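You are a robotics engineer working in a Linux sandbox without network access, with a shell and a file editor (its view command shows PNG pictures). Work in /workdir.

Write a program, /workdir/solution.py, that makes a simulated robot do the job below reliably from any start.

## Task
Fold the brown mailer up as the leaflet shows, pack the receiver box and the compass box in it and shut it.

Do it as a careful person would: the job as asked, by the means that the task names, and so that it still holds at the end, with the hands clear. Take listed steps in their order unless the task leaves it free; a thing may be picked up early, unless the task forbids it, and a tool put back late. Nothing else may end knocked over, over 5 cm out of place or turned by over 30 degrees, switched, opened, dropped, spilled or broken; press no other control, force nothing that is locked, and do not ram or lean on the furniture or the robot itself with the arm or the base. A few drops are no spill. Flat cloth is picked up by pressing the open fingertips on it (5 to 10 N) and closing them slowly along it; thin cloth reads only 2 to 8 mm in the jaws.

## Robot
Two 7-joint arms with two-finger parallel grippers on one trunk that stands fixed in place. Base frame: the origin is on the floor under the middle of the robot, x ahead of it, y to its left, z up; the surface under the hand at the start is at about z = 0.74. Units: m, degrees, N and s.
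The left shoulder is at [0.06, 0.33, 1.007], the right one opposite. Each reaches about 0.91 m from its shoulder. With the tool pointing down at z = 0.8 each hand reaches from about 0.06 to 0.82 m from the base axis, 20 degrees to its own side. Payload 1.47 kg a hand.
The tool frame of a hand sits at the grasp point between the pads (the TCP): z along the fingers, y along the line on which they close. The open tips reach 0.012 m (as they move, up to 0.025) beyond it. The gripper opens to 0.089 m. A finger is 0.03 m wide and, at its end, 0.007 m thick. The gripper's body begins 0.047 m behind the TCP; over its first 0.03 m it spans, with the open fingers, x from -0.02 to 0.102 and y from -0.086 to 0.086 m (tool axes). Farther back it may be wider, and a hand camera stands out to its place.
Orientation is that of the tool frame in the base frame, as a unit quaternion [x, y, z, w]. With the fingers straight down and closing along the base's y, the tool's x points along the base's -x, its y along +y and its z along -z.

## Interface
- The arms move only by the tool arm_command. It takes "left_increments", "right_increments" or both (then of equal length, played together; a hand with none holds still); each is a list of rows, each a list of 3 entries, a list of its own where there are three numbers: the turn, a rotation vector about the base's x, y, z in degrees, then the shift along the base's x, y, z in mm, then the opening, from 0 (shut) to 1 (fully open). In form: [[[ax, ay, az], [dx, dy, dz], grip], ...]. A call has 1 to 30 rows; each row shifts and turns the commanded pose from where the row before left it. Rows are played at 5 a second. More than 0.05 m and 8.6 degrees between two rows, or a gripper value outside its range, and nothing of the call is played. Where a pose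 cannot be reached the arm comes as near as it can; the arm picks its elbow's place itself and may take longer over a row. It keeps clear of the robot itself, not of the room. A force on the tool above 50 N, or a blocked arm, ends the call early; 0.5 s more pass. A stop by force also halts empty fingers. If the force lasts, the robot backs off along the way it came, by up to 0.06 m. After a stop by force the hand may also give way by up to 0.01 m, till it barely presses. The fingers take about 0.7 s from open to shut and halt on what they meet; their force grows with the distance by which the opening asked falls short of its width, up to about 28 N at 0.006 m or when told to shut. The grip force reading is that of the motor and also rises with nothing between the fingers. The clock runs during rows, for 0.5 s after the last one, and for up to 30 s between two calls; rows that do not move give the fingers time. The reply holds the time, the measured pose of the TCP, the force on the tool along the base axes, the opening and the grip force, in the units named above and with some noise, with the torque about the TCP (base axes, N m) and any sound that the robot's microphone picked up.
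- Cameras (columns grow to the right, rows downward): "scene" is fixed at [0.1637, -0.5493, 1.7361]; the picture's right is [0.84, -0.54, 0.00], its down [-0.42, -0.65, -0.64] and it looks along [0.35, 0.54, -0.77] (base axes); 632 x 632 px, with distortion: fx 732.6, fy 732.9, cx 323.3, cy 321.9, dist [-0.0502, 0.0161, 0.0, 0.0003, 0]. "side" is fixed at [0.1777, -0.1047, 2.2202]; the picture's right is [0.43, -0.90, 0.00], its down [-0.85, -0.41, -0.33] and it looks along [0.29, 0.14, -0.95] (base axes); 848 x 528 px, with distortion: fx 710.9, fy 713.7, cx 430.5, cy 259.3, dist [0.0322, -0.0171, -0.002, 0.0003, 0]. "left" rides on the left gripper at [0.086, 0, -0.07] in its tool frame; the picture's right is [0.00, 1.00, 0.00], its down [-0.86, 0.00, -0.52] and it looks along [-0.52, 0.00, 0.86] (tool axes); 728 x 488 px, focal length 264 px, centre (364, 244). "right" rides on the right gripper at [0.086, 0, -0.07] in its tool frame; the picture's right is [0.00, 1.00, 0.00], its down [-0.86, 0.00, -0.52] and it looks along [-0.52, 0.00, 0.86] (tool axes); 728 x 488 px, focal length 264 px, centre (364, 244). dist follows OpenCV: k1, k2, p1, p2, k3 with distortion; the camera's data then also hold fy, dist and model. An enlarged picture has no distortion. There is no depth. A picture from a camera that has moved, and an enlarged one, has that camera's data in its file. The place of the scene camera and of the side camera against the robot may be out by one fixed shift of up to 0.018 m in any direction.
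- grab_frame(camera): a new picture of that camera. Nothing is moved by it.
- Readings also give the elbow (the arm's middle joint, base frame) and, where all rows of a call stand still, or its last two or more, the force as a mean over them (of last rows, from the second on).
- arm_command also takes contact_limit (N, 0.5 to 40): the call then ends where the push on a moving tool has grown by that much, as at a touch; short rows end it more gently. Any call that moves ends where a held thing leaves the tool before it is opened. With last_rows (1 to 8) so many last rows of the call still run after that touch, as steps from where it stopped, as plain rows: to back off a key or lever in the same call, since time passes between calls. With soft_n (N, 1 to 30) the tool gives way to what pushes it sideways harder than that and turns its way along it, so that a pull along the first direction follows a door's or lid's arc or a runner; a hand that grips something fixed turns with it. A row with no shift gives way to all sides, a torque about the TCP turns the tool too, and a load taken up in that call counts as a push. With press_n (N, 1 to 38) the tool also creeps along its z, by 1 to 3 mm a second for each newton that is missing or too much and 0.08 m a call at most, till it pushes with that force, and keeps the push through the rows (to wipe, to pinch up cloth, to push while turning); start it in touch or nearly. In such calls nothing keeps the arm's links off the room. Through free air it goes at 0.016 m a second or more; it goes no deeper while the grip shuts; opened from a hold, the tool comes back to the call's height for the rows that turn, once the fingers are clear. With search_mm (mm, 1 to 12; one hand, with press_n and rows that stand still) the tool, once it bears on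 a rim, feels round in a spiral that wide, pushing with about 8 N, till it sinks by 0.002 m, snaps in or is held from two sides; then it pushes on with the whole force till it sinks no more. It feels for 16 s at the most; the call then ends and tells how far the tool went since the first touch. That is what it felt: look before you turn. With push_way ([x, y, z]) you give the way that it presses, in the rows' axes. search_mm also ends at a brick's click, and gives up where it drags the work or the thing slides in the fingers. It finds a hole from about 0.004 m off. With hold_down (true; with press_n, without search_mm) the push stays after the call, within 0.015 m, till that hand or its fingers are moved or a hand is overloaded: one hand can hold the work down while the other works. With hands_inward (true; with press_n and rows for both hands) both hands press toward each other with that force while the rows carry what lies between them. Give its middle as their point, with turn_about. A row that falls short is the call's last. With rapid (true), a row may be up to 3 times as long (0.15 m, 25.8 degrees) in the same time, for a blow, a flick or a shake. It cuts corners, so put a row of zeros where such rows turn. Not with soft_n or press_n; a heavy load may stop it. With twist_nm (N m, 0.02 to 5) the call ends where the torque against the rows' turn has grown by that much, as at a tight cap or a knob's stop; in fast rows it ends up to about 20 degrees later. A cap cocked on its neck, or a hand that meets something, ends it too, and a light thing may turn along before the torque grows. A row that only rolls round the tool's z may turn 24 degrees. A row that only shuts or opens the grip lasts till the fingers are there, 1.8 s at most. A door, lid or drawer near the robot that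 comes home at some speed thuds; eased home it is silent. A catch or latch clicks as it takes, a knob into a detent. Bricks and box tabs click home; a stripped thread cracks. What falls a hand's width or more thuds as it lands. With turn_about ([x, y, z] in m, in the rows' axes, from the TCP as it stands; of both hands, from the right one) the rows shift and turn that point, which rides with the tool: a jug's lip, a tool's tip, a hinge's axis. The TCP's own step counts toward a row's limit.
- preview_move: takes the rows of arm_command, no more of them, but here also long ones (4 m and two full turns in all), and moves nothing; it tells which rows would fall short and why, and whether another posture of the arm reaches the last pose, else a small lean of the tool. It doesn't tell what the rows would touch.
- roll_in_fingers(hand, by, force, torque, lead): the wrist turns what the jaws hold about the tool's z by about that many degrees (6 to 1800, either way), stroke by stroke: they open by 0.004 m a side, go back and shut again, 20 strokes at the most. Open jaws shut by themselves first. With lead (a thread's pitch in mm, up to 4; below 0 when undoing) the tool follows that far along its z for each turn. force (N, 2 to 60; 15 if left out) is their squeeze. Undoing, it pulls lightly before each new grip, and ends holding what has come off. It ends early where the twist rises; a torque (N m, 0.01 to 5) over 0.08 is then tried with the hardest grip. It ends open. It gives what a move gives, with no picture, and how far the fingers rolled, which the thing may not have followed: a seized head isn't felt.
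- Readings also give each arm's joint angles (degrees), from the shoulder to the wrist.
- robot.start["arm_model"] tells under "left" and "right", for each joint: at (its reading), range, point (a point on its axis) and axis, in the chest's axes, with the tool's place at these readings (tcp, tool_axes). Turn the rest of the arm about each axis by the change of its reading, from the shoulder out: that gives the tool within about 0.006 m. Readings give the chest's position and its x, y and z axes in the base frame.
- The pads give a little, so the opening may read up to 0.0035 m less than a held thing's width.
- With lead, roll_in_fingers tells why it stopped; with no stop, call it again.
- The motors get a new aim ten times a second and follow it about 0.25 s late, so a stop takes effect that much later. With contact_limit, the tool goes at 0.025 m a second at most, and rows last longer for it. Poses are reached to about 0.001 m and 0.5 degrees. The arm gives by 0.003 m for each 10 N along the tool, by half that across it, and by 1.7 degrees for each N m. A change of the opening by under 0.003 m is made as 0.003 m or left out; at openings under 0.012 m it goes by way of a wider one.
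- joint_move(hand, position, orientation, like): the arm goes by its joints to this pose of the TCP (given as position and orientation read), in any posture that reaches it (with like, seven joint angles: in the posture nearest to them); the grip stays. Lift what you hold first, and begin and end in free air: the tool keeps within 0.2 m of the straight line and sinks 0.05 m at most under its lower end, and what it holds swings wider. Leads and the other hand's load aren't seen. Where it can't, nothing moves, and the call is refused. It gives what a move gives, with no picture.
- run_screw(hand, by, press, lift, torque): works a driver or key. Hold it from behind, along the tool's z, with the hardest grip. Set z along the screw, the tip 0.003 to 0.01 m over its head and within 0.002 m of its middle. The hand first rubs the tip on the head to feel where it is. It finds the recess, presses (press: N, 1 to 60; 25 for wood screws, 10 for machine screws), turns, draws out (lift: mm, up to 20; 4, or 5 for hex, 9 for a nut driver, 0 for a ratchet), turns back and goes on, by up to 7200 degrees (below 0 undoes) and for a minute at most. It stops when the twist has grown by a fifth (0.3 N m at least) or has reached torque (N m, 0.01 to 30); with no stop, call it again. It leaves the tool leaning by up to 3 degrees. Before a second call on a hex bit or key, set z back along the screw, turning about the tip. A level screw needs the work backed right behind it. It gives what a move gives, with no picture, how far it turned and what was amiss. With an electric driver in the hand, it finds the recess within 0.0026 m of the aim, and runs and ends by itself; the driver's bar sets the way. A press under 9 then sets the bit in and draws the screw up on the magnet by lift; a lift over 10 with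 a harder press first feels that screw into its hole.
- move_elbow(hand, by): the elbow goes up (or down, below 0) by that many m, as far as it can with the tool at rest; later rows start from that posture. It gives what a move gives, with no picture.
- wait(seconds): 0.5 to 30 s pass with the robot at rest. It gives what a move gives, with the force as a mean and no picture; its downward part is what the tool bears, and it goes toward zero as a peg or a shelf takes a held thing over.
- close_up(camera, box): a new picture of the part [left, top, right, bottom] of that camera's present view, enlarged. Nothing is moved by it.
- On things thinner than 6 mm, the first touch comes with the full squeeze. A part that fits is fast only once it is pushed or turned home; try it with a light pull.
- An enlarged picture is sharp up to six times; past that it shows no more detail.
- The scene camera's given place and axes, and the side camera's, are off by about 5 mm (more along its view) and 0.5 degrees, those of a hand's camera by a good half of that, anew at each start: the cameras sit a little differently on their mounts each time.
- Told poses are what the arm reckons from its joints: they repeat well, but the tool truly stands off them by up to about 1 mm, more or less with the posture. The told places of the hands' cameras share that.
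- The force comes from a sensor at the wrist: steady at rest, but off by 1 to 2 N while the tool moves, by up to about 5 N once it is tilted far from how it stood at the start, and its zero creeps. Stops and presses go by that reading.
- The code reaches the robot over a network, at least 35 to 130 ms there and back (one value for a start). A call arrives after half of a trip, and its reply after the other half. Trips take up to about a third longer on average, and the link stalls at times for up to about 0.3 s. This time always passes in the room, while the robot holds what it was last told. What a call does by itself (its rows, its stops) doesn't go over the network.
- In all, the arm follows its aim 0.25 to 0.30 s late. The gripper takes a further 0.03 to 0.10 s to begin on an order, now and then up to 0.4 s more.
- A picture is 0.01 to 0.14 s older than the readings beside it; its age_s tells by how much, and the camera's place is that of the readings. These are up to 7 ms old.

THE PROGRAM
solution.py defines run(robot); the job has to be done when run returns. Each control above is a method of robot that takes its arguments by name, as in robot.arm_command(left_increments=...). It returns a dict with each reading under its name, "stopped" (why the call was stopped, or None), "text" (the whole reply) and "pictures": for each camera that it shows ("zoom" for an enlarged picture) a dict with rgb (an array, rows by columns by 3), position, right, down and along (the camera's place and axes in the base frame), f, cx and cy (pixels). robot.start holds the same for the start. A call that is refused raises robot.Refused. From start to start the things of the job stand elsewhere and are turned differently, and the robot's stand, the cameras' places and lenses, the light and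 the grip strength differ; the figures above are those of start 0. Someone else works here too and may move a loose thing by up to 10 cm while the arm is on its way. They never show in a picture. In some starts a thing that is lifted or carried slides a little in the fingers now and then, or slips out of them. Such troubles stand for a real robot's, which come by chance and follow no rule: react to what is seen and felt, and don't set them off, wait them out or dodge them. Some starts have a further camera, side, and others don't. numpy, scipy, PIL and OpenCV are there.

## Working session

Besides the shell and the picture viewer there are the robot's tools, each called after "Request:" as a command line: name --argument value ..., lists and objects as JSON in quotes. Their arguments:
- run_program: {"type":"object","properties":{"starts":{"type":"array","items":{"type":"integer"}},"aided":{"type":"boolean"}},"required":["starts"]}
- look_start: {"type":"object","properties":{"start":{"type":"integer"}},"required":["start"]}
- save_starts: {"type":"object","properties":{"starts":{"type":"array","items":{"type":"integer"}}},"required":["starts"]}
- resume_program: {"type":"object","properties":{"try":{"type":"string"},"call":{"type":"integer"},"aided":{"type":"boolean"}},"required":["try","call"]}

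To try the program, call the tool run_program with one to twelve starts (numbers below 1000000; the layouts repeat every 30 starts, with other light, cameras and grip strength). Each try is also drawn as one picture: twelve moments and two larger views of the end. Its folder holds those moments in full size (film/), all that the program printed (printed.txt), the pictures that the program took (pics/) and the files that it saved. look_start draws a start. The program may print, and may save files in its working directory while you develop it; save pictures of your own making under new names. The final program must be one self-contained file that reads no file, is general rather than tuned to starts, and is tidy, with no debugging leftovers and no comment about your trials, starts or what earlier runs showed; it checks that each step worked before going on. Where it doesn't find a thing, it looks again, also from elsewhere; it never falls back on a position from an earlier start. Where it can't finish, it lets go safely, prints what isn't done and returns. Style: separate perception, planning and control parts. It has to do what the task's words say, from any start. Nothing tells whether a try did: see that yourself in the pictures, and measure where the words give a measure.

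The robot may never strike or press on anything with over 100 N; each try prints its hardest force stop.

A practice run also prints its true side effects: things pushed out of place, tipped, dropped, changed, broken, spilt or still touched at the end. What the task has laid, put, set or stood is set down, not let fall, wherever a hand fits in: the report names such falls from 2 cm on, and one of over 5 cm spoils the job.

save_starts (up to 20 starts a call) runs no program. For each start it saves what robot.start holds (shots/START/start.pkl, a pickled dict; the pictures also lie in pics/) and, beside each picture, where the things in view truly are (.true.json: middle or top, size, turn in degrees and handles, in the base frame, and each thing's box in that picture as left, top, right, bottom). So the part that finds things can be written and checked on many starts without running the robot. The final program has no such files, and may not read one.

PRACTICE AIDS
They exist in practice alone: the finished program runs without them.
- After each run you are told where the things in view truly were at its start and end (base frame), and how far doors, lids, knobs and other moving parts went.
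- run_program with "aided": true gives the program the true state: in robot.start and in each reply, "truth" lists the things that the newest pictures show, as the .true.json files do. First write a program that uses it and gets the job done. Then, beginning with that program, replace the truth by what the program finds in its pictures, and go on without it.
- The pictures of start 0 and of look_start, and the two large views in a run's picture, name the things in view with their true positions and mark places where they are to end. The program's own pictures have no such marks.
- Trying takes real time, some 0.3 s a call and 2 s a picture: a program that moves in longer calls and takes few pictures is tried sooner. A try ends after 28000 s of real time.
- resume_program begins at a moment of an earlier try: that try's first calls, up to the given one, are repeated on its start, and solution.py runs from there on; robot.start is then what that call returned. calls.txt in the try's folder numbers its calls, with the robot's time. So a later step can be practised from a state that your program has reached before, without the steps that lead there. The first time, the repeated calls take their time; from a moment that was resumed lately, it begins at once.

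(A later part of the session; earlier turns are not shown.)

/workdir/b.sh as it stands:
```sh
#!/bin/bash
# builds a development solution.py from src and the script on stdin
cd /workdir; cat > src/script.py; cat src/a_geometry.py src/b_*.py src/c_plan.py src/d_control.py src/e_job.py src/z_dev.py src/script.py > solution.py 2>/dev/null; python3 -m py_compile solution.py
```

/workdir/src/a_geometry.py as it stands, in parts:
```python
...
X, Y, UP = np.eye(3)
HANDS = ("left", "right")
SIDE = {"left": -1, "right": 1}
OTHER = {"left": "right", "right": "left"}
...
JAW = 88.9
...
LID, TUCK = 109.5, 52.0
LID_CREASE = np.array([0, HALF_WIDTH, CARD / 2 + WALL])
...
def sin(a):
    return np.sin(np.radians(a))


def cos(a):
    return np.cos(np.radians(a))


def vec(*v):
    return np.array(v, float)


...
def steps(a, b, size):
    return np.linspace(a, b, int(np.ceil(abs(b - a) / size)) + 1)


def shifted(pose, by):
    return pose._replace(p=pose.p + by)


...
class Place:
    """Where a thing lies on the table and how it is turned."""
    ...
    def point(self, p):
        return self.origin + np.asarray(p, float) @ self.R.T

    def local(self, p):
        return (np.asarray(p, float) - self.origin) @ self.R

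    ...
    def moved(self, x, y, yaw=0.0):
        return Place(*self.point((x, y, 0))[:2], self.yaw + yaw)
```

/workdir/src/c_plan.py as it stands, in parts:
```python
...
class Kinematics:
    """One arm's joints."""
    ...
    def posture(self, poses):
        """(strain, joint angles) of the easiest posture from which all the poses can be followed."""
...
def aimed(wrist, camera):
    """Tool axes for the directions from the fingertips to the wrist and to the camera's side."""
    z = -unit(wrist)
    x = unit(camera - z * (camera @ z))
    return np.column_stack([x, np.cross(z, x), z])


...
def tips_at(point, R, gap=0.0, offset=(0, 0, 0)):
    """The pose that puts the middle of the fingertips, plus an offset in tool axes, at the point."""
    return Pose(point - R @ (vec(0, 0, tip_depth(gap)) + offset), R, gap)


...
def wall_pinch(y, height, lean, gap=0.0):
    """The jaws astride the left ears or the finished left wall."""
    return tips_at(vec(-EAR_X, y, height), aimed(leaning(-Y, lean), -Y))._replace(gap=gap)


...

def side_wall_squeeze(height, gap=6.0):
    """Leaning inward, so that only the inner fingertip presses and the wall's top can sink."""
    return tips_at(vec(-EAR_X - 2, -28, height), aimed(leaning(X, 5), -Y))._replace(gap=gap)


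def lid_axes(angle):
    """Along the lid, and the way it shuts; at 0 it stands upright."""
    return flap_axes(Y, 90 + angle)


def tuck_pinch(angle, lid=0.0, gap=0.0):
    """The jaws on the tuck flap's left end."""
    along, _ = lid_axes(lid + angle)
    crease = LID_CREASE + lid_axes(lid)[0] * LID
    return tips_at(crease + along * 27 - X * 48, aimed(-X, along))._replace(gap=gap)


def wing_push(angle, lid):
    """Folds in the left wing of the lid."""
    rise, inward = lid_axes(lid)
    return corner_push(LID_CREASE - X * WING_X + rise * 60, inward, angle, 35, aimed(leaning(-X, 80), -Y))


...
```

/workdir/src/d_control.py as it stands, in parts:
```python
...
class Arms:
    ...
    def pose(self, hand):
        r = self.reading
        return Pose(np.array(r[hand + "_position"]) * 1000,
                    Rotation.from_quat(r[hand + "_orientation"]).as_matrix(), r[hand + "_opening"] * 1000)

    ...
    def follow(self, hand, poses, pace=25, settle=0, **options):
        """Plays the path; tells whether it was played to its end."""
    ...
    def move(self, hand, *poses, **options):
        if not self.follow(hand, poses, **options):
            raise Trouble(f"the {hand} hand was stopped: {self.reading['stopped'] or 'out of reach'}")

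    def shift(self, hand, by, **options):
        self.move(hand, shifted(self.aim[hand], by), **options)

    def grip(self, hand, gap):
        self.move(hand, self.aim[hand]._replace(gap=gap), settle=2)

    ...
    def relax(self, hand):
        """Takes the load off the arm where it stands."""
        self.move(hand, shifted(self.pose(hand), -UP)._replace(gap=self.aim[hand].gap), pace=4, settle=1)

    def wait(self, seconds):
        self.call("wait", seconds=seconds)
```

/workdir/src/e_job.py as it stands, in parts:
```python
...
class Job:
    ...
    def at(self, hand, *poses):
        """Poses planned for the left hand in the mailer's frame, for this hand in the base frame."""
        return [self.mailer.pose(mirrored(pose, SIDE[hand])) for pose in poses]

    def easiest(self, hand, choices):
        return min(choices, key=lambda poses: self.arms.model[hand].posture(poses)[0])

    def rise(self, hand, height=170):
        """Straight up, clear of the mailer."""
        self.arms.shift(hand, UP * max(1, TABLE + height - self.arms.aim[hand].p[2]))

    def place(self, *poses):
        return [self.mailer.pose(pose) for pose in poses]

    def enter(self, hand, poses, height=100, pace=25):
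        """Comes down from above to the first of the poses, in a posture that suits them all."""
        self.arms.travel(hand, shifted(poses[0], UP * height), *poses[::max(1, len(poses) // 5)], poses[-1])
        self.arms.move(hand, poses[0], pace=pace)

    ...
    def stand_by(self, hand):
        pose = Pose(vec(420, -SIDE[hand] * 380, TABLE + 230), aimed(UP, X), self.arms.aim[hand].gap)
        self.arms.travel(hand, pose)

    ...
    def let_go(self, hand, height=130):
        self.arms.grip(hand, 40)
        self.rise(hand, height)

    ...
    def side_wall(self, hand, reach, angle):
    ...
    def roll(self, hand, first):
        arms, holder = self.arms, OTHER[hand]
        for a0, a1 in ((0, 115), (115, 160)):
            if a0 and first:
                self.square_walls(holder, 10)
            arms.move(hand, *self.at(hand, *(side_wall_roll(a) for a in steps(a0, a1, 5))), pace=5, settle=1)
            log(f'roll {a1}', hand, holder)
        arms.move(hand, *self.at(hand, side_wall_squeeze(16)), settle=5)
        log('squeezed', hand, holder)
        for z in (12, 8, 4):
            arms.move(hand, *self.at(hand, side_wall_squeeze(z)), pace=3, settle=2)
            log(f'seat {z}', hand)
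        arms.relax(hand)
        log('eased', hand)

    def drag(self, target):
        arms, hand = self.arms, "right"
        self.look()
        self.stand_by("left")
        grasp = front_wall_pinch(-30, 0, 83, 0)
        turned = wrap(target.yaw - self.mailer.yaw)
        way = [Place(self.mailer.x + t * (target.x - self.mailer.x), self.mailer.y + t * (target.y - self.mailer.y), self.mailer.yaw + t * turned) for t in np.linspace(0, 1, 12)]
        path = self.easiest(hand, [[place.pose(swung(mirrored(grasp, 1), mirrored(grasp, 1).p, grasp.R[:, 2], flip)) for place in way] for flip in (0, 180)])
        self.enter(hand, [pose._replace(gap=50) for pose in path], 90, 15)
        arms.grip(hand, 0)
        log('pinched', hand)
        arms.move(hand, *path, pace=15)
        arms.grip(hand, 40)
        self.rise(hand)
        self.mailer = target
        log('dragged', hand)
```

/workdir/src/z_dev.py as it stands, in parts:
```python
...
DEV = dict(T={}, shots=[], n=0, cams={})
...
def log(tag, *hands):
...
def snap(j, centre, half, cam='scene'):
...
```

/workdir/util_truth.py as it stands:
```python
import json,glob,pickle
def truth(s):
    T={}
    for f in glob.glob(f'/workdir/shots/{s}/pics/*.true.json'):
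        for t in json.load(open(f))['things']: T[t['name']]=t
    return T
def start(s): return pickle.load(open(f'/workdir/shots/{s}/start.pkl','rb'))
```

```bash
cd /workdir && cat src/script.py && cat runs/044_start5/printed.txt | tail -40 && tail -8 runs/044_start5/calls.txt | cut -c1-200 && ls runs/044_start5 runs/044_start5/film && cat dev/m.py dev/base.py
```

```text
def script(j):
    a=j.arms
    j.look()
    a.aim['right']=a.aim['right']._replace(gap=0)
    h='left'
    a.move(h,*j.at(h,wall_pinch(-28,19,0,6)),settle=5)
    log('squeezed',h)
    for z in (15,11,7,4):
        a.move(h,*j.at(h,wall_pinch(-28,z,0,6)),pace=3,settle=2)
        log(f'seat {z}',h)
    a.relax(h)
    a.grip(h,30)
    log('open',h)
    j.rise(h,100)
    a.grip(h,0)
    R=aimed(UP,-Y)
    for z in (66,62,59,56,53):
        a.move(h,*j.at(h,tips_at(vec(-88,-15,z),R,0)),pace=5,settle=3)
        log(f'press z {z}',h)
    a.shift('right',-UP*7,pace=2,settle=2); log('sq','right',h)
    a.shift('right',-UP*2,pace=2,settle=2); log('sq','right',h)
    a.shift('right',-UP*2,pace=2,settle=2); log('sq','right',h)
    a.relax('right')
    j.let_go('right'); log('right off',h)
    j.rise(h); a.wait(10)
    log('left off',h)
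    snap(j,(0,0,40),150,'left')
[1 t462] squeezed |l e[-0.6  0.5  1.5] F[-1.   0.6  4.4] g9.1/6 G18 | BW=86 FW=87 LBE=90 LFE=90 LIW=110 LOW=90 LWT=71 RBE=91 RFE=91 | off [-0. -1.  1.] 0 tilt 0
[2 t463] seat 15 |l e[-0.6  0.5  5.4] F[-1.8 -3.3 13.9] g9.1/6 G18 | BW=86? FW=87 LBE=90 LFE=90 LIW=109 LOW=90 LWT=71 RBE=90 RFE=91 | off [-0. -1.  1.] 0 tilt 0
[3 t465] seat 11 |l e[-0.4  0.9  8. ] F[-2.8 -5.9 20.3] g9.1/6 G19 | BW=86? FW=87 LBE=90 LFE=90 LIW=107 LOW=90 LWT=73 RBE=90 RFE=91 | off [-0. -1.  1.] 0 tilt 0
[4 t466] seat 7 |l e[-0.2  2.   4.5] F[-2.1 -0.7 12. ] g9.1/6 G11 | BW=86? FW=88 LBE=90 LFE=90 LIW=104 LOW=90 LWT=77 RBE=90 RFE=91 | off [0. 0. 1.] 0 tilt 0
[5 t467] seat 4 |l e[-0.3  2.2  5.1] F[-2.1 -0.8 12.1] g9.1/6 G10 | BW=86? FW=88 LBE=90 LFE=90 LIW=103 LOW=90 LWT=78 RBE=91 RFE=91 | off [0. 0. 1.] 0 tilt 0
[7 t470] open |l e[0.  0.  0.9] F[ 0.1 -0.3  0.7] g29.6/30 G0 | BW=86? FW=88 LBE=90 LFE=90 LIW=102 LOW=90 LWT=77 RBE=90 RFE=90 | off [-1.  0.  2.] -1 tilt 0
[10 t475] press z 66 |l e[ 0.1 -0.2 -1.1] F[ 0.1 -0.3  0.2] g0.0/0 G22 | BW=86? FW=88? LBE=90 LFE=90 LIW=102 LLW=10 LOW=90 LWT=77 RBE=90 RFE=90 | off [-1.  1.  2.] -1 tilt 0
[11 t477] press z 62 |l e[ 0.3 -0.1  0.9] F[ 0.3 -1.5  4.7] g0.0/0 G22 | BW=86? FW=88? LBE=90 LFE=90 LIW=99 LLW=10 LOW=90 LWT=80 RBE=90 RFE=90 | off [-1.  1.  1.] -1 tilt 0
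   SOUND heard: click, click
[12 t478] press z 59 |l e[0.7 0.1 3.6] F[ 0.  -4.3 10.7] g0.0/0 G22 | BW=86? FW=88? LBE=90 LFE=90 LIW=99 LLW=10 LOW=90 LWT=80 RBE=90 RFE=90 | off [-1.  1.  1.] -1 tilt 0
[13 t480] press z 56 |l e[0.8 0.3 6.5] F[ 0.4 -5.7 15.1] g0.0/0 G23 | BW=86? FW=88? LBE=90 LFE=90 LIW=99 LLW=10 LOW=90 LWT=80 RBE=90 RFE=90 | off [-1.  1.  1.] -1 tilt 0
[14 t481] press z 53 |l e[1.2 0.7 8.7] F[-0.1 -8.5 19.9] g0.0/0 G23 | BW=86? FW=88? LBE=90 LFE=90 LIW=91 LLW=10 LOW=90 LWT=90 RBE=90 RFE=90 | off [-1.  1.  1.] -1 tilt 0
[15 t483] sq |r e[-0.9 -0.1  4. ] F[ 1.2 -3.5  9.5] g3.1/0 G25 |l e[1.3 0.9 8.6] F[ 0.  -7.4 19.5] g0.0/0 G22 | BW=86? FW=88? LBE=90 LFE=90 LIW=90 LLW=10 LOW=90 LWT=90 RBE=91 RFE=91 | off [-1.  1.  1.] -1 tilt 0
[16 t484] sq |r e[-1.   0.   5.9] F[ 2.2 -4.8 12.7] g3.1/0 G25 |l e[1.3 1.  8.6] F[-0.1 -7.1 19.2] g0.0/0 G23 | BW=86? FW=88? LBE=90 LFE=90 LIW=90 LLW=10 LOW=90 LWT=90 RBE=91 RFE=91 | off [-1.  1.  1.] -1 tilt 0
[17 t486] sq |r e[-1.   0.2  7.7] F[ 3.3 -6.5 16.6] g3.1/0 G25 |l e[1.3 1.  8.6] F[ 0.2 -6.6 18.9] g0.0/0 G23 | BW=86? FW=88? LBE=90 LFE=90 LIW=90 LLW=10 LOW=90 LWT=90 RBE=91 RFE=91 | off [-1.  1.  1.] -1 tilt 0
[20 t491] right off |l e[1.5 1.3 8.5] F[-0.  -6.7 19.1] g0.0/0 G23 | BW=86? FW=91 LBE=90 LFE=90 LIW=88 LLW=10 LOW=90 LWT=92 RBE=89 RFE=90 | off [-1.  1.  1.] -1 tilt 0
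[22 t503] left off |l e[ 0.   0.2 -0.7] F[-0.1 -0.2  0.4] g0.0/0 G22 | BW=86? FW=91? LBE=90? LFE=90 LIW=88 LLW=10 LOW=90 LWT=91 RBE=89 RFE=90 | off [-2.   1.1  1. ] -1 tilt 0
176 484.4 s arm_command
177 485.7 s arm_command
178 486.9 s arm_command
179 489.4 s arm_command
180 491.2 s arm_command
181 492.7 s arm_command
182 503.3 s wait
183 503.4 s grab_frame
runs/044_start5:
calls.txt
film
film.png
pics
printed.txt
rec.pkl
sheet.png
solution.py

runs/044_start5/film:
00_405s.png
01_405s.png
02_431s.png
03_431s.png
04_431s.png
05_454s.png
06_454s.png
07_478s.png
08_478s.png
09_478s.png
10_503s.png
11_503s.png
import sys,glob
from PIL import Image
# montage of film frames: m.py run idx... 
d=glob.glob(f'/workdir/runs/{int(sys.argv[1]):03d}_*')[0]; fs=sorted(glob.glob(d+'/film/*.png')); ids=[int(a) for a in sys.argv[2:]]
ims=[Image.open(fs[i]) for i in ids]; w,h=ims[0].size; c=min(3,len(ims))
W=Image.new('RGB',(w*c,h*((len(ims)+c-1)//c)))
for i,im in enumerate(ims): W.paste(im,(w*(i%c),h*(i//c)))
W.save('/workdir/pics/m.png'); print([fs[i].split('/')[-1] for i in ids])
import sys; sys.path[:0]=['/workdir','/workdir/dev']
import glob
for f in ['a_geometry']+[g.split('/')[-1][:-3] for g in sorted(glob.glob('/workdir/src/b_*.py'))]+['c_plan']: exec(open(f'/workdir/src/{f}.py').read())
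from util_truth import start, truth
np.set_printoptions(precision=1,suppress=True,linewidth=200)
def tplace(s,n='brown mailer'):
    t=truth(s)[n]; return Place(t['centre'][0]*1000,t['centre'][1]*1000,t['yaw'])
```

View /workdir/start0/pics/000_scene.png

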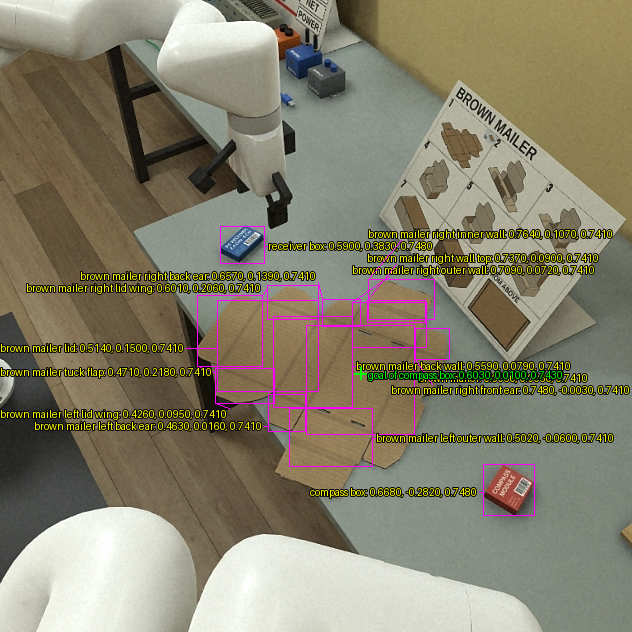

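```bash
cd /workdir && python3 - <<'EOF'
import re
s=open('src/e_job.py').read()
old=s[s.index("        arms.move(hand, *self.at(hand, side_wall_squeeze(16)), settle=5)"):s.index("    def drag(self, target):")]
new='''
    def seat(self, hand):
        arms = self.arms
        arms.move(hand, *self.at(hand, wall_pinch(-28, 19, 0, 6)), settle=5)
        log('squeezed', hand)
        arms.move(hand, *self.at(hand, wall_pinch(-28, 4, 0, 6)), pace=1, settle=2)
        log('slid', hand)
        arms.relax(hand)
        arms.grip(hand, 30)
        log('open', hand)
        self.rise(hand, 100)
        arms.grip(hand, 0)
        arms.move(hand, *self.at(hand, wall_top_press(66)))
        arms.move(hand, *self.at(hand, wall_top_press(53)), pace=1.5, settle=3)
        log('pressed', hand)
        self.rise(hand, 120)

'''
s=s.replace(old,new)
open('src/e_job.py','w').write(s)
s=open('src/c_plan.py').read()
old=s[s.index("def side_wall_squeeze("):s.index("def lid_axes(")]
new='''def wall_top_press(height):
    return tips_at(vec(-88, -15, height), aimed(UP, -Y))


'''
s=s.replace(old,new)
open('src/c_plan.py','w').write(s)
EOF
./b.sh <<'EOF'
def script(j):
    a=j.arms
    j.look()
    print(j.mailer.x,j.mailer.y,j.mailer.yaw)
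    j.enter('left', j.at('left', wall_pinch(-10, 25, 10, 40)), 90, 15)
    a.grip('left',0)
    log('pinched','left')
    j.side_wall('right',95,9)
    snap(j,(60,0,60),130)
    j.roll('right',False)
    snap(j,(60,0,60),130)
    j.seat('right')
    j.let_go('left')
    a.wait(5)
    log('done')
    snap(j,(0,0,40),150,'left')
EOF
```

```text
(no output)
```

Request:
resume_program --try "runs/044_start5" --call 183 --aided true

```text
start 5: the program ran to its end; ended at 567 s after 29 calls; force stops 0; side effects: none; picture: runs/045_start5/film.png
truly, at the start (base frame, m): brown mailer middle [0.442, 0.07, 0.741], turned -89.0 degrees; receiver box middle [0.543, 0.367, 0.748], turned -84.0 degrees; brown mailer inside top [0.446, 0.07, 0.743], turned -89.0 degrees; compass box middle [0.54, -0.197, 0.748], turned -132.0 degrees; brown mailer right inner wall middle [0.444, -0.118, 0.741], turned to 0.0 degrees (shut 90.0, open 0.0); brown mailer right wall top middle [0.444, -0.086, 0.741], turned to 0.0 degrees (shut 90.0, open 0.0); brown mailer right outer wall middle [0.443, -0.053, 0.741], turned to -0.0 degrees (shut 90.0, open 0.0); brown mailer right front ear middle [0.359, -0.046, 0.741], turned to -0.0 degrees (shut 90.0, open 0.0); brown mailer right back ear middle [0.528, -0.044, 0.741], turned to 0.0 degrees (shut 90.0, open 0.0); brown mailer left inner wall middle [0.44, 0.258, 0.741], turned to 0.0 degrees (shut 90.0, open 0.0); brown mailer left wall top middle [0.44, 0.226, 0.741], turned to 0.0 degrees (shut 90.0, open 0.0); brown mailer left front ear middle [0.356, 0.184, 0.741], turned to -0.0 degrees (shut 90.0, open 0.0); brown mailer left outer wall middle [0.441, 0.193, 0.741], turned to -0.0 degrees (shut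 90.0, open 0.0); brown mailer right lid wing middle [0.614, -0.032, 0.741], turned to 0.0 degrees (shut 90.0, open 0.0); brown mailer left back ear middle [0.525, 0.186, 0.741], turned to 0.0 degrees (shut 90.0, open 0.0); brown mailer front wall middle [0.356, 0.069, 0.741], turned to 0.0 degrees (shut 90.0, open 0.0)
truly, at the end (base frame, m): brown mailer middle [0.509, 0.023, 0.741], turned -89.0 degrees; receiver box middle [0.533, 0.364, 0.748], turned -77.0 degrees; brown mailer inside top [0.513, 0.023, 0.743], turned -89.0 degrees; compass box middle [0.559, -0.226, 0.748], turned -159.0 degrees; brown mailer right wall top middle [0.511, -0.068, 0.801], turned to 90.4 degrees (shut 90.0, open 0.0); brown mailer left wall top middle [0.508, 0.113, 0.801], turned to 89.7 degrees (shut 90.0, open 0.0); brown mailer left lid wing middle [0.563, 0.127, 0.856], turned to 9.5 degrees (shut 90.0, open 0.0); brown mailer right lid wing middle [0.574, -0.08, 0.856], turned to -11.3 degrees (shut 90.0, open 0.0); brown mailer right inner wall middle [0.511, -0.064, 0.771], turned to 88.9 degrees (shut 90.0, open 0.0); brown mailer right outer wall middle [0.511, -0.071, 0.771], turned to 89.5 degrees (shut 90.0, open 0.0); brown mailer right front ear middle [0.48, -0.068, 0.769], turned to 89.5 degrees (shut 90.0, open 0.0); brown mailer left inner wall middle [0.508, 0.109, 0.772], turned to 89.6 degrees (shut 90.0, open 0.0); brown mailer left outer wall middle [0.508, 0.116, 0.771], turned to 89.5 degrees (shut 90.0, open 0.0); brown mailer left front ear middle [0.477, 0.112, 0.769], turned to 89.5 degrees (shut 90.0, open 0.0); brown mailer lid middle [0.568, 0.023, 0.855], turned to -0.3 degrees (shut 90.0, open 0.0); brown mailer front wall middle [0.453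, 0.022, 0.771], turned to 90.7 degrees (shut 90.0, open 0.0)
truly, parts that move: brown mailer right inner wall turns from 90 (shut) to 0 (open) degrees: 0 at the start, 0 to 106.7 on the way, 88.9 at the end; brown mailer right wall top turns from 90 (shut) to 0 (open) degrees: 0 at the start, -0.1 to 99.1 on the way, 90.4 at the end; brown mailer right outer wall turns from 90 (shut) to 0 (open) degrees: -0 at the start, -0 to 90.4 on the way, 89.5 at the end; brown mailer right front ear turns from 90 (shut) to 0 (open) degrees: -0 at the start, -0 to 91.2 on the way, 89.5 at the end; brown mailer right back ear turns from 90 (shut) to 0 (open) degrees: 0 at the start, 0 to 90.9 on the way, 89.5 at the end; brown mailer left inner wall turns from 90 (shut) to 0 (open) degrees: 0 at the start, 0 to 109.5 on the way, 89.6 at the end; brown mailer left wall top turns from 90 (shut) to 0 (open) degrees: 0 at the start, 0 to 92.1 on the way, 89.7 at the end; brown mailer left front ear turns from 90 (shut) to 0 (open) degrees: -0 at the start, -0 to 90.6 on the way, 89.5 at the end
510.0 23.0 -89.0
[4 t516] pinched |l e[ 0.3  0.5 -0.6] F[-0.2 -0.2  0.2] g9.6/0 G28 | BW=90 FW=91 LBE=90 LIW=89 LLW=10 LOW=90 LWT=91 RBE=89 RFE=90 | off [ 1. -1.  2.] 0 tilt 0
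[9 t525] under |r e[-0.7 -0.4 -0.5] F[ 0.3 -0.   0.1] g14.0/14 G0 |l e[-0.6  0.7 -0.8] F[-0.7 -0.1  0.2] g9.6/0 G28 | BW=87 FW=91 LBE=90 LIW=90 LLW=10 LOW=90 LWT=91 RBE=89? RFE=90 ROW=3 | off [-2. -1. 15.] 0 tilt 9
[10 t526] down |r e[-0.8 -0.5 -0.7] F[ 0.3 -0.2 -0.6] g13.5/14 G0 |l e[-0.4  0.7 -0.2] F[-0.9 -0.1  0.7] g9.6/0 G27 | BW=88 FW=91 LBE=90 LIW=90 LLW=10 LOW=90 LWT=91 RBE=89? RFE=90 RIW=7 ROW=14 RWT=8 | off [-0. -1.  3.] 0 tilt 1
[11 t532] lifted |r e[-0.6  0.5 -0.5] F[ 0.7 -0.3 -0.3] g14.0/14 G0 |l e[-0.2  0.4 -0.3] F[-0.9  0.   0.1] g9.6/0 G28 | BW=88 FW=91 LBE=90 LIW=90 LLW=10 LOW=90 LWT=91 RBE=89 RFE=90 RIW=6 RLW=-11 ROW=84 RWT=6 | off [-0. -1.  3.] 0 tilt 1
[14 t538] roll 115 |r e[-0.6  0.5  1. ] F[ 0.8 -0.6  2.8] g42.4/43 G1 |l e[-0.6  0.5 -0.6] F[-1.7 -0.4  0.1] g9.6/0 G28 | BW=88? FW=91 LBE=90 LIW=90 LLW=10 LOW=90 LWT=91 RBE=90 RFE=90 RIW=12 RLW=-11 ROW=90 RWT=99 | off [-0. -1.  1.] 0 tilt 0
[15 t541] roll 160 |r e[-0.9  0.8  0.8] F[0.8 0.3 2.1] g29.1/29 G1 |l e[ 0.3  0.9 -0.6] F[-0.9 -0.1  0.2] g9.6/0 G28 | BW=88 FW=91 LBE=90 LIW=90 LLW=10 LOW=90 LWT=91 RBE=90 RFE=90 RIW=58 RLW=-11 ROW=90 RWT=99 | off [-0. -1.  1.] 0 tilt 0
[17 t543] squeezed |r e[0.  1.  2.4] F[1.7 1.3 5.3] g9.1/6 G10 | BW=88 FW=91 LBE=90 LIW=90 LLW=10 LOW=90 LWT=91 RBE=90 RFE=90 RIW=107 RLW=-11? ROW=90 RWT=73 | off [0. 0. 2.] 0 tilt 0
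   SOUND heard: click, click
[18 t547] slid |r e[-0.   1.9  5.5] F[ 2.9 -0.4 11.3] g9.1/6 G11 | BW=89 FW=91 LBE=90 LIW=90 LLW=10 LOW=90 LWT=91 RBE=90 RFE=90 RIW=100 RLW=-11? ROW=90 RWT=80 | off [0. 0. 2.] 0 tilt 0
[20 t550] open |r e[0.7 0.1 0.9] F[ 0.   0.1 -0.3] g29.6/30 G0 | BW=89 FW=91 LBE=90 LIW=90 LLW=10 LOW=90 LWT=91 RBE=90 RFE=90 RIW=99 RLW=-11? ROW=90 RWT=80 | off [-0. -1.  2.] 0 tilt 0
[24 t557] pressed |r e[-2.7  0.3  8.9] F[ 0.2 -4.  14.6] g0.0/0 G22 | BW=89? FW=91 LBE=90 LIW=90 LLW=10 LOW=90 LWT=91 RBE=90 RFE=90 RIW=90 RLW=-11 ROW=90 RWT=91 | off [-0. -1.  2.] 0 tilt 0
[28 t567] done | BW=89? FW=91? LBE=90 LIW=90 LLW=10 LOW=90 LWT=90 RBE=90 RFE=90 RIW=89 RLW=-11 ROW=90 RWT=90 | off [-0. -1.  1.] 0 tilt 0
```

View /workdir/runs/045_start5/sheet.png

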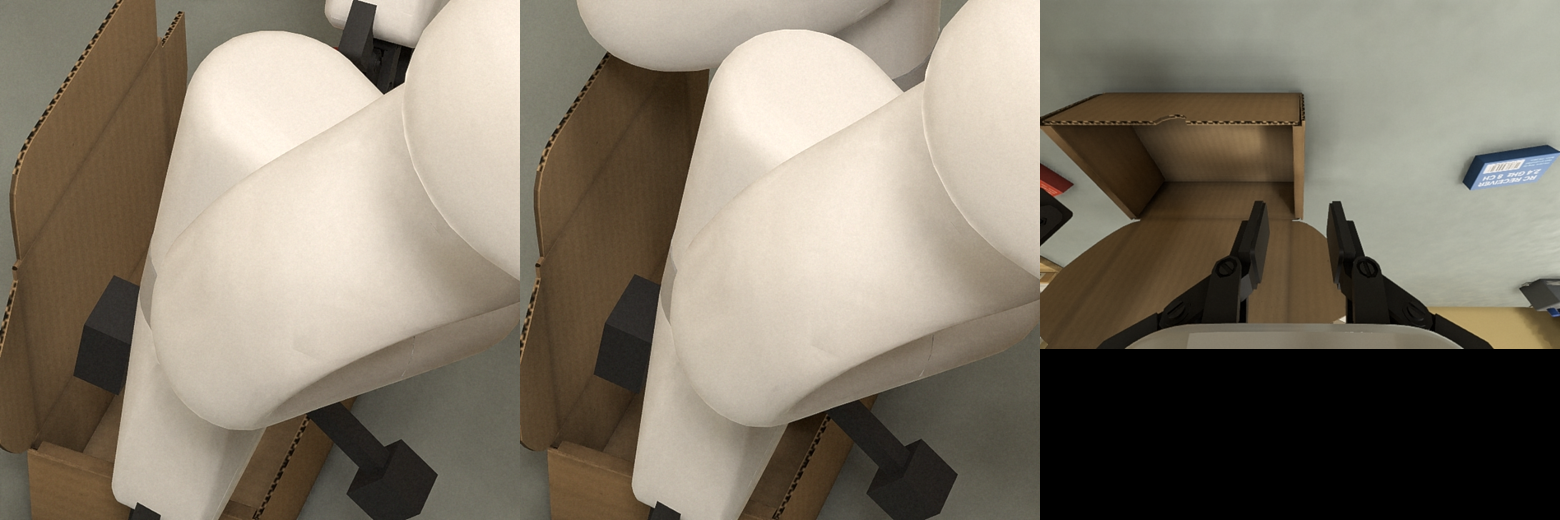

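```bash
cd /workdir && tail -3 runs/045_start5/calls.txt; python3 dev/m.py 45 11
```

```text
210 561.4 s arm_command
211 567.2 s wait
212 567.4 s grab_frame
['11_567s.png']
```

```bash
cd /workdir && python3 - <<'EOF'
s=open('src/c_plan.py').read()
s=s.replace('''def lid_axes(angle):''','''def box_grasp(place, width, flip, height=0.0):
    """The jaws shut across a box that stands at this place, that high over the table."""
    return tips_at(place.point(UP * (height + 7)), aimed(UP, place.R @ X * flip), width)._replace(gap=0.0)


def lid_axes(angle):''')
open('src/c_plan.py','w').write(s)
s=open('src/e_job.py').read()
s=s.replace('''    def drag(self, target):''','''    def pack(self, hand, box, width):
        arms, side = self.arms, SIDE[hand]
        slot = self.mailer.moved(side * 31.5, 0, -90)
        way = [box_grasp(self.mailer.moved(side * 230, -15, -90), width, 1, 80), box_grasp(slot.moved(10, 0), width, 1, 80)]
        path = self.easiest(hand, [[box_grasp(box, width, flip), box_grasp(box, width, flip, 15), *way] for flip in (1, -1)])
        self.enter(hand, [pose._replace(gap=JAW) for pose in path], 120)
        arms.grip(hand, 0)
        log('gripped', hand)
        DEV['carry'] = True
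        arms.move(hand, *path[1:])
        log('carried', hand)
        arms.move(hand, box_grasp(slot, width, 1, 25))
        arms.follow(hand, [box_grasp(slot, width, 1, -2)], pace=4, contact_limit=4)
        log('set', hand)
        arms.grip(hand, width + 6)
        arms.move(hand, way[1]._replace(gap=width + 6), way[0]._replace(gap=width + 6))
        log('left', hand)

    def drag(self, target):''')
open('src/e_job.py','w').write(s)
EOF
python3 -c "
from util_truth import truth
t=truth(5); print(t['receiver box']); print(t['compass box']); print(t['brown mailer inside']); print(list(t))"
./b.sh <<'EOF'
def tb(n):
    t=DEV['T'][n]; return Place(t['centre'][0]*1000,t['centre'][1]*1000,t['yaw'])
def script(j):
    a=j.arms
    j.look()
    j.rise('right',200)
    j.stand_by('right')
    j.rise('left',200)
    j.pack('left',tb('receiver box'),45)
    j.pack('right',tb('compass box'),52)
    for n in ('receiver box','compass box'):
        print(n, j.mailer.local(np.array(DEV['T'][n]['centre'])*1000), DEV['T'][n]['yaw'])
    snap(j,(0,0,40),150,'left')
    snap(j,(0,0,40),150,'right')
    snap(j,(0,0,40),150)
EOF
```

```text
{'name': 'receiver box', 'centre': [0.543, 0.367, 0.748], 'size': [0.075, 0.045, 0.016], 'yaw': -84.0, 'tilt': 0, 'foot_top_z': [0.74, 0.756], 'box': [402, 233, 447, 262]}
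{'name': 'compass box', 'centre': [0.54, -0.197, 0.748], 'size': [0.056, 0.052, 0.017], 'yaw': -132.0, 'tilt': 0, 'foot_top_z': [0.74, 0.757], 'box': [84, 224, 133, 265]}
{'name': 'brown mailer inside', 'top': [0.446, 0.07, 0.743], 'size': [0.142, 0.086], 'yaw': -89.0}
['brown mailer', 'receiver box', 'brown mailer inside', 'compass box', 'brown mailer right inner wall', 'brown mailer right wall top', 'brown mailer right outer wall', 'brown mailer right front ear', 'brown mailer right back ear', 'brown mailer left inner wall', 'brown mailer left wall top', 'brown mailer left front ear', 'brown mailer left outer wall', 'brown mailer right lid wing', 'brown mailer left back ear', 'brown mailer front wall']
```

Request:
resume_program --try "runs/045_start5" --call 212 --aided true

```text
start 5: the program ran to its end; ended at 620 s after 25 calls; force stops 0; side effects: none; picture: runs/046_start5/film.png
truly, at the start (base frame, m): brown mailer middle [0.442, 0.07, 0.741], turned -89.0 degrees; receiver box middle [0.543, 0.367, 0.748], turned -84.0 degrees; brown mailer inside top [0.446, 0.07, 0.743], turned -89.0 degrees; compass box middle [0.54, -0.197, 0.748], turned -132.0 degrees; brown mailer right inner wall middle [0.444, -0.118, 0.741], turned to 0.0 degrees (shut 90.0, open 0.0); brown mailer right wall top middle [0.444, -0.086, 0.741], turned to 0.0 degrees (shut 90.0, open 0.0); brown mailer right outer wall middle [0.443, -0.053, 0.741], turned to -0.0 degrees (shut 90.0, open 0.0); brown mailer right front ear middle [0.359, -0.046, 0.741], turned to -0.0 degrees (shut 90.0, open 0.0); brown mailer right back ear middle [0.528, -0.044, 0.741], turned to 0.0 degrees (shut 90.0, open 0.0); brown mailer left inner wall middle [0.44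, 0.258, 0.741], turned to 0.0 degrees (shut 90.0, open 0.0); brown mailer left wall top middle [0.44, 0.226, 0.741], turned to 0.0 degrees (shut 90.0, open 0.0); brown mailer left front ear middle [0.356, 0.184, 0.741], turned to -0.0 degrees (shut 90.0, open 0.0); brown mailer left outer wall middle [0.441, 0.193, 0.741], turned to -0.0 degrees (shut 90.0, open 0.0); brown mailer right lid wing middle [0.614, -0.032, 0.741], turned to 0.0 degrees (shut 90.0, open 0.0); brown mailer left back ear middle [0.525, 0.186, 0.741], turned to 0.0 degrees (shut 90.0, open 0.0); brown mailer front wall middle [0.356, 0.069, 0.741], turned to 0.0 degrees (shut 90.0, open 0.0)
truly, at the end (base frame, m): brown mailer middle [0.51, 0.023, 0.741], turned -89.0 degrees; receiver box middle [0.51, 0.057, 0.751], turned -179.0 degrees; brown mailer inside top [0.514, 0.023, 0.743], turned -89.0 degrees; compass box middle [0.511, -0.009, 0.751], turned 0.0 degrees; brown mailer left lid wing middle [0.562, 0.127, 0.856], turned to 9.5 degrees (shut 90.0, open 0.0); brown mailer right wall top middle [0.511, -0.068, 0.801], turned to 87.8 degrees (shut 90.0, open 0.0); brown mailer right lid wing middle [0.574, -0.08, 0.856], turned to -11.5 degrees (shut 90.0, open 0.0); brown mailer left wall top middle [0.508, 0.113, 0.801], turned to 89.5 degrees (shut 90.0, open 0.0); brown mailer right outer wall middle [0.512, -0.071, 0.771], turned to 89.5 degrees (shut 90.0, open 0.0); brown mailer left outer wall middle [0.508, 0.116, 0.771], turned to 89.5 degrees (shut 90.0, open 0.0); brown mailer right front ear middle [0.48, -0.068, 0.769], turned to 89.5 degrees (shut 90.0, open 0.0); brown mailer right inner wall middle [0.511, -0.064, 0.772], turned to 91.5 degrees (shut 90.0, open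 0.0); brown mailer left inner wall middle [0.508, 0.109, 0.772], turned to 89.8 degrees (shut 90.0, open 0.0); brown mailer lid middle [0.568, 0.024, 0.855], turned to 0.0 degrees (shut 90.0, open 0.0); brown mailer front wall middle [0.454, 0.022, 0.771], turned to 90.7 degrees (shut 90.0, open 0.0); brown mailer back wall middle [0.567, 0.024, 0.771], turned to 89.3 degrees (shut 90.0, open 0.0)
truly, parts that move: brown mailer right inner wall turns from 90 (shut) to 0 (open) degrees: 0 at the start, 0 to 110.8 on the way, 91.5 at the end; brown mailer right wall top turns from 90 (shut) to 0 (open) degrees: 0 at the start, -0.1 to 99.1 on the way, 87.8 at the end; brown mailer right outer wall turns from 90 (shut) to 0 (open) degrees: -0 at the start, -0 to 90.4 on the way, 89.5 at the end; brown mailer right front ear turns from 90 (shut) to 0 (open) degrees: -0 at the start, -0 to 90.3 on the way, 89.5 at the end; brown mailer right back ear turns from 90 (shut) to 0 (open) degrees: 0 at the start, 0 to 90 on the way, 89.5 at the end; brown mailer left inner wall turns from 90 (shut) to 0 (open) degrees: 0 at the start, 0 to 89.8 on the way, 89.8 at the end; brown mailer left wall top turns from 90 (shut) to 0 (open) degrees: 0 at the start, 0 to 91.2 on the way, 89.5 at the end; brown mailer left front ear turns from 90 (shut) to 0 (open) degrees: -0 at the start, -0 to 89.5 on the way, 89.5 at the end
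[7 t584] gripped |l e[ 0.7 -0.3  0.5] F[-0.  -0.3  0.4] g44.5/0 G27 | BW=89 FW=91 LFE=90 LIW=90 LLW=10 LOW=90 LWT=90 RBE=90? RFE=90 RIW=92? RLW=-12 ROW=90? RWT=88 | off [0. 0. 1.] 0 tilt 0
[8 t589] carried |l e[ 0.8  0.2 -0. ] F[-0.2 -0.2 -0.2] g44.5/0 G27 | BW=89 FW=91 LFE=90 LIW=90 LLW=10 LOW=90 LWT=90 RBE=90? RFE=90 RIW=92 RLW=-12 ROW=90? RWT=88 | off [0. 0. 1.] 0 tilt 0
   STOPPED stopped in row 7 (left hand): the force on the tool changed by as much as was asked; the commanded pose now lies on the row's line, as far along as the tool got
[10 t592] set |l e[0. 0. 0.] F[ 0.2 -0.1  1. ] g44.5/0 G26 | BW=89 FW=91 LFE=90 LIW=90 LLW=10 LOW=90 LWT=90 RBE=90 RFE=90 RIW=92 RLW=-12? ROW=90 RWT=88 | off [1. 1. 1.] 0 tilt 0
[12 t597] left |l e[-0.6 -0.8  0.3] F[ 0.2 -0.3  0.1] g51.2/51 G0 | BW=89 FW=91 LFE=90 LIW=90 LLW=10 LOW=90 LWT=90 RBE=90? RFE=90 RIW=92 RLW=-12? ROW=90 RWT=88 | off [1. 1. 1.] 0 tilt 0
[16 t605] gripped |r e[1.2 0.2 0.8] F[-0.1  0.2 -0.2] g52.0/0 G28 | BW=89? FW=91? LFE=90 LIW=90 LLW=10 LOW=90 LWT=90 RBE=90 RFE=90 RIW=92 RLW=-12 ROW=90 RWT=88 | off [1. 1. 1.] 0 tilt 0
[17 t612] carried |r e[0.6 0.3 0.4] F[ 0.   0.2 -0.8] g52.0/0 G28 | BW=89 FW=91 LFE=90 LIW=90 LLW=10 LOW=90 LWT=90 RBE=90 RFE=90 RIW=92 RLW=-12 ROW=90 RWT=88 | off [1. 1. 1.] 0 tilt 0
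   STOPPED stopped in row 7 (right hand): the force on the tool changed by as much as was asked; the commanded pose now lies on the row's line, as far along as the tool got
[19 t615] set |r e[0. 0. 0.] F[-0.2  0.3  0.1] g52.0/0 G28 | BW=89 FW=91 LFE=90 LIW=90 LLW=10? LOW=90 LWT=90 RBE=90 RFE=90 RIW=92 RLW=-12 ROW=90 RWT=88 | off [0. 1. 1.] 0 tilt 0
[21 t620] left |r e[-0.  -1.3  0.6] F[-0.2 -0.2 -0.1] g58.0/58 G0 | BW=89 FW=91 LFE=90 LIW=90 LLW=10 LOW=90 LWT=90 RBE=90 RFE=90 RIW=92 RLW=-12 ROW=90 RWT=88 | off [0. 1. 1.] 0 tilt 0
receiver box [-34.    1.6  11. ] -179.0
compass box [32.   1.4 11. ] 0.0
```

```bash
cd /workdir && tail -2 runs/046_start5/calls.txt; python3 - <<'EOF'
s=open('src/e_job.py').read()
s=s.replace('''    def drag(self, target):''','''    def hold_wall(self, hand):
        self.enter(hand, self.at(hand, wall_pinch(-25, 30, 20, 30)), 80, 15)
        self.arms.grip(hand, 0)
        log('holding', hand)

    def fold_wing(self, hand, angle):
        arms = self.arms
        start = shifted(wing_push(-15, 0), Y * 8)
        path = self.at(hand, shifted(start, -X * 50), start, *(wing_push(a, 0) for a in steps(-15, angle, 6)))
        self.enter(hand, path, 40)
        arms.move(hand, *path, pace=7, settle=1)
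        log('wing in', hand, OTHER[hand])
        arms.wait(15)
        log('wing set', hand, OTHER[hand])
        back = [wing_push(a, 0) for a in steps(angle, 70, 10)]
        arms.move(hand, *self.at(hand, *back, shifted(back[-1], -X * 60)), pace=10)
        log('rest')

    def fold_tuck(self, hand, angle):
        arms = self.arms
        start = tuck_pinch(0, 0, 60)
        path = self.at(hand, shifted(start, -X * 70), start, *(tuck_pinch(a) for a in steps(0, angle, 6)))
        self.enter(hand, path, 10)
        arms.move(hand, path[1], pace=12)
        arms.grip(hand, 0)
        log('tuck pinched', hand, OTHER[hand])
        arms.move(hand, *path[2:], pace=7, settle=1)
        log('tuck in', hand, OTHER[hand])
        arms.wait(15)
        log('tuck set', hand, OTHER[hand])
        arms.move(hand, *self.at(hand, *(tuck_pinch(a) for a in steps(angle, 0.6 * angle, 6))), pace=8)
        arms.grip(hand, 30)
        arms.shift(hand, self.mailer.R @ X * SIDE[hand] * 90)
        log('rest')

    def drag(self, target):''')
open('src/e_job.py','w').write(s)
EOF
./b.sh <<'EOF'
def script(j):
    a=j.arms
    j.look()
    j.rise('right',200); j.rise('left',200)
    j.hold_wall('right')
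    j.fold_wing('left',150)
    snap(j,(0,0,100),170)
    j.fold_tuck('left',110)
    snap(j,(0,0,100),170)
    j.let_go('right'); j.stand_by('right')
    j.hold_wall('left')
    j.fold_wing('right',150)
    snap(j,(0,0,100),170)
EOF
```

```text
236 620.2 s grab_frame
237 620.4 s close_up
```

Request:
resume_program --try "runs/046_start5" --call 233 --aided true

```text
start 5: the program ran to its end; ended at 672 s after 15 calls; force stops 0; side effects: dx mailer right side is still touched; dx mailer right inner is still touched; picture: runs/047_start5/film.png
truly, at the start (base frame, m): brown mailer middle [0.442, 0.07, 0.741], turned -89.0 degrees; receiver box middle [0.543, 0.367, 0.748], turned -84.0 degrees; brown mailer inside top [0.446, 0.07, 0.743], turned -89.0 degrees; compass box middle [0.54, -0.197, 0.748], turned -132.0 degrees; brown mailer right inner wall middle [0.444, -0.118, 0.741], turned to 0.0 degrees (shut 90.0, open 0.0); brown mailer right wall top middle [0.444, -0.086, 0.741], turned to 0.0 degrees (shut 90.0, open 0.0); brown mailer right outer wall middle [0.443, -0.053, 0.741], turned to -0.0 degrees (shut 90.0, open 0.0); brown mailer right front ear middle [0.359, -0.046, 0.741], turned to -0.0 degrees (shut 90.0, open 0.0); brown mailer right back ear middle [0.528, -0.044, 0.741], turned to 0.0 degrees (shut 90.0, open 0.0); brown mailer left inner wall middle [0.44, 0.258, 0.741], turned to 0.0 degrees (shut 90.0, open 0.0); brown mailer left wall top middle [0.44, 0.226, 0.741], turned to 0.0 degrees (shut 90.0, open 0.0); brown mailer left front ear middle [0.356, 0.184, 0.741], turned to -0.0 degrees (shut 90.0, open 0.0); brown mailer left outer wall middle [0.441, 0.193, 0.741], turned to -0.0 degrees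 (shut 90.0, open 0.0); brown mailer right lid wing middle [0.614, -0.032, 0.741], turned to 0.0 degrees (shut 90.0, open 0.0); brown mailer left back ear middle [0.525, 0.186, 0.741], turned to 0.0 degrees (shut 90.0, open 0.0); brown mailer front wall middle [0.356, 0.069, 0.741], turned to 0.0 degrees (shut 90.0, open 0.0)
truly, at the end (base frame, m): brown mailer middle [0.509, 0.022, 0.742], turned -89.0 degrees; receiver box middle [0.509, 0.057, 0.751], turned -178.0 degrees; brown mailer inside top [0.513, 0.022, 0.743], turned -89.0 degrees; compass box middle [0.511, -0.008, 0.752], turned 1.0 degrees; brown mailer right front ear middle [0.479, -0.068, 0.769], turned to 89.5 degrees (shut 90.0, open 0.0); brown mailer right wall top middle [0.511, -0.068, 0.801], turned to 87.8 degrees (shut 90.0, open 0.0); brown mailer right inner wall middle [0.51, -0.065, 0.772], turned to 92.7 degrees (shut 90.0, open 0.0); brown mailer right outer wall middle [0.511, -0.071, 0.771], turned to 89.6 degrees (shut 90.0, open 0.0); brown mailer right back ear middle [0.542, -0.067, 0.77], turned to 89.5 degrees (shut 90.0, open 0.0); brown mailer front wall middle [0.453, 0.021, 0.771], turned to 90.5 degrees (shut 90.0, open 0.0); brown mailer left lid wing middle [0.544, 0.106, 0.857], turned to 86.3 degrees (shut 90.0, open 0.0); brown mailer left wall top middle [0.507, 0.113, 0.801], turned to 89.5 degrees (shut 90.0, open 0.0); brown mailer right lid wing middle [0.574, -0.08, 0.856], turned to -11.5 degrees (shut 90.0, open 0.0); brown mailer back wall middle [0.565, 0.024, 0.771], turned to 89.7 degrees (shut 90.0, open 0.0); brown mailer left outer wall middle [0.507, 0.116, 0.771], turned to 89.5 degrees (shut 90.0, open 0.0); brown mailer left inner wall middle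 [0.507, 0.109, 0.772], turned to 89.8 degrees (shut 90.0, open 0.0)
truly, parts that move: brown mailer right inner wall turns from 90 (shut) to 0 (open) degrees: 0 at the start, 0 to 92.7 on the way, 92.7 at the end; brown mailer right wall top turns from 90 (shut) to 0 (open) degrees: 0 at the start, 0 to 87.9 on the way, 87.8 at the end; brown mailer right outer wall turns from 90 (shut) to 0 (open) degrees: -0 at the start, -0 to 90.3 on the way, 89.6 at the end; brown mailer right front ear turns from 90 (shut) to 0 (open) degrees: -0 at the start, -0 to 89.8 on the way, 89.5 at the end; brown mailer right back ear turns from 90 (shut) to 0 (open) degrees: 0 at the start, 0 to 89.5 on the way, 89.5 at the end; brown mailer left inner wall turns from 90 (shut) to 0 (open) degrees: 0 at the start, 0 to 89.8 on the way, 89.8 at the end; brown mailer left wall top turns from 90 (shut) to 0 (open) degrees: 0 at the start, 0 to 89.5 on the way, 89.5 at the end; brown mailer left front ear turns from 90 (shut) to 0 (open) degrees: -0 at the start, -0 to 89.5 on the way, 89.5 at the end
[6 t632] holding |r e[-0.2 -0.1  0.6] F[-0.3 -0.5 -0.2] g9.6/0 G28 | BW=89 FW=91 LFE=90 LIW=90 LLW=10 LOW=90? LWT=90 RFE=90 RIW=93 RLW=-12 ROW=90 RWT=88 | off [-1.  0.  2.] 0 tilt 0
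[11 t652] wing in |l e[ 0.2 -0.2  0.6] F[-3.9  0.3 -0.7] g0.0/0 G21 |r e[ 0.5 -0.4  0.1] F[1.4 0.1 0. ] g9.6/0 G28 | BW=89? FW=91 LFE=90 LIW=90 LLW=145 LOW=90 LWT=90 lid=-2 RFE=90 RIW=93 RLW=-12 ROW=90 RWT=88 | off [0. 1. 3.] 0 tilt 1
[12 t667] wing set |l e[ 0.1 -0.1  0.6] F[-3.6  0.4 -1. ] g0.0/0 G22 |r e[ 0.5 -0.4  0.1] F[ 0.8 -0.1  0. ] g9.6/0 G28 | BW=89? FW=90 LFE=90 LIW=90 LLW=145 LOW=90 LWT=90 lid=-2 RFE=90 RIW=93 RLW=-12? ROW=90 RWT=88 | off [0. 1. 2.] 0 tilt 1
[13 t671] rest | BW=90 FW=90 LFE=90 LIW=90 LLW=86 LOW=90 LWT=90 RFE=90 RIW=93 RLW=-12 ROW=90 RWT=88 | off [0. 0. 2.] 0 tilt 0
TROUBLE the left arm cannot reach
[15 t671] end |l e[-0.3 -0.8 -0.2] F[-2.6  1.  -0.7] g0.0/0 G22 |r e[ 0.3 -0.6  0.2] F[-0.2 -0.5 -0.1] g9.6/0 G28 | BW=90? FW=90? LFE=90? LIW=90? LLW=86? LOW=90? LWT=90? RFE=90? RIW=93? RLW=-12? ROW=90? RWT=88? | off [0. 0. 2.] 0 tilt 0
```

```bash
cd /workdir && cat > dev/k1.py <<'EOF'
exec(open('/workdir/dev/base.py').read())
S=start(5); K={h:Kinematics(S,h) for h in HANDS}
def tp(angle,lean,cam):
    along,_=lid_axes(angle); crease=LID_CREASE+lid_axes(0)[0]*LID
    return tips_at(crease+along*27-X*48, aimed(-X*cos(lean)+along*sin(lean), along*cam))
for lean in (0,20,35,50):
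  for cam in (1,-1):
    o=[]
    for x in (380,440,510,560):
        m=Place(x,20,-90)
        o.append(K['left'].posture([m.pose(tp(a,lean,cam)) for a in steps(0,110,22)])[0])
    print(lean,cam,np.array(o))
EOF
python3 dev/k1.py
```

```text
0 1 [274.3   inf   inf   inf]
0 -1 [44.9 47.7 49.2 52.3]
20 1 [346.  339.1   inf  87.8]
20 -1 [67.4 52.9 57.1 60.6]
35 1 [inf inf inf inf]
35 -1 [113.1  68.8  61.5  65.2]
50 1 [inf inf inf inf]
50 -1 [  inf 166.8 102.6  89.5]
```

```bash
cd /workdir && tail -4 runs/047_start5/calls.txt; sed -i 's/aimed(-X, along))._replace(gap=gap)/aimed(-X, -along))._replace(gap=gap)/' src/c_plan.py
./b.sh <<'EOF'
def script(j):
    a=j.arms
    j.look()
    a.aim['right']=a.aim['right']._replace(gap=0)
    a.shift('left',Y*40+UP*40)
    j.fold_tuck('left',110)
    snap(j,(0,0,100),170)
    j.let_go('right'); j.stand_by('right')
    j.hold_wall('left')
    j.fold_wing('right',150)
    snap(j,(0,0,100),170)
EOF
```

```text
245 667.1 s wait
246 671.2 s arm_command
247 671.3 s grab_frame
248 671.6 s close_up
```

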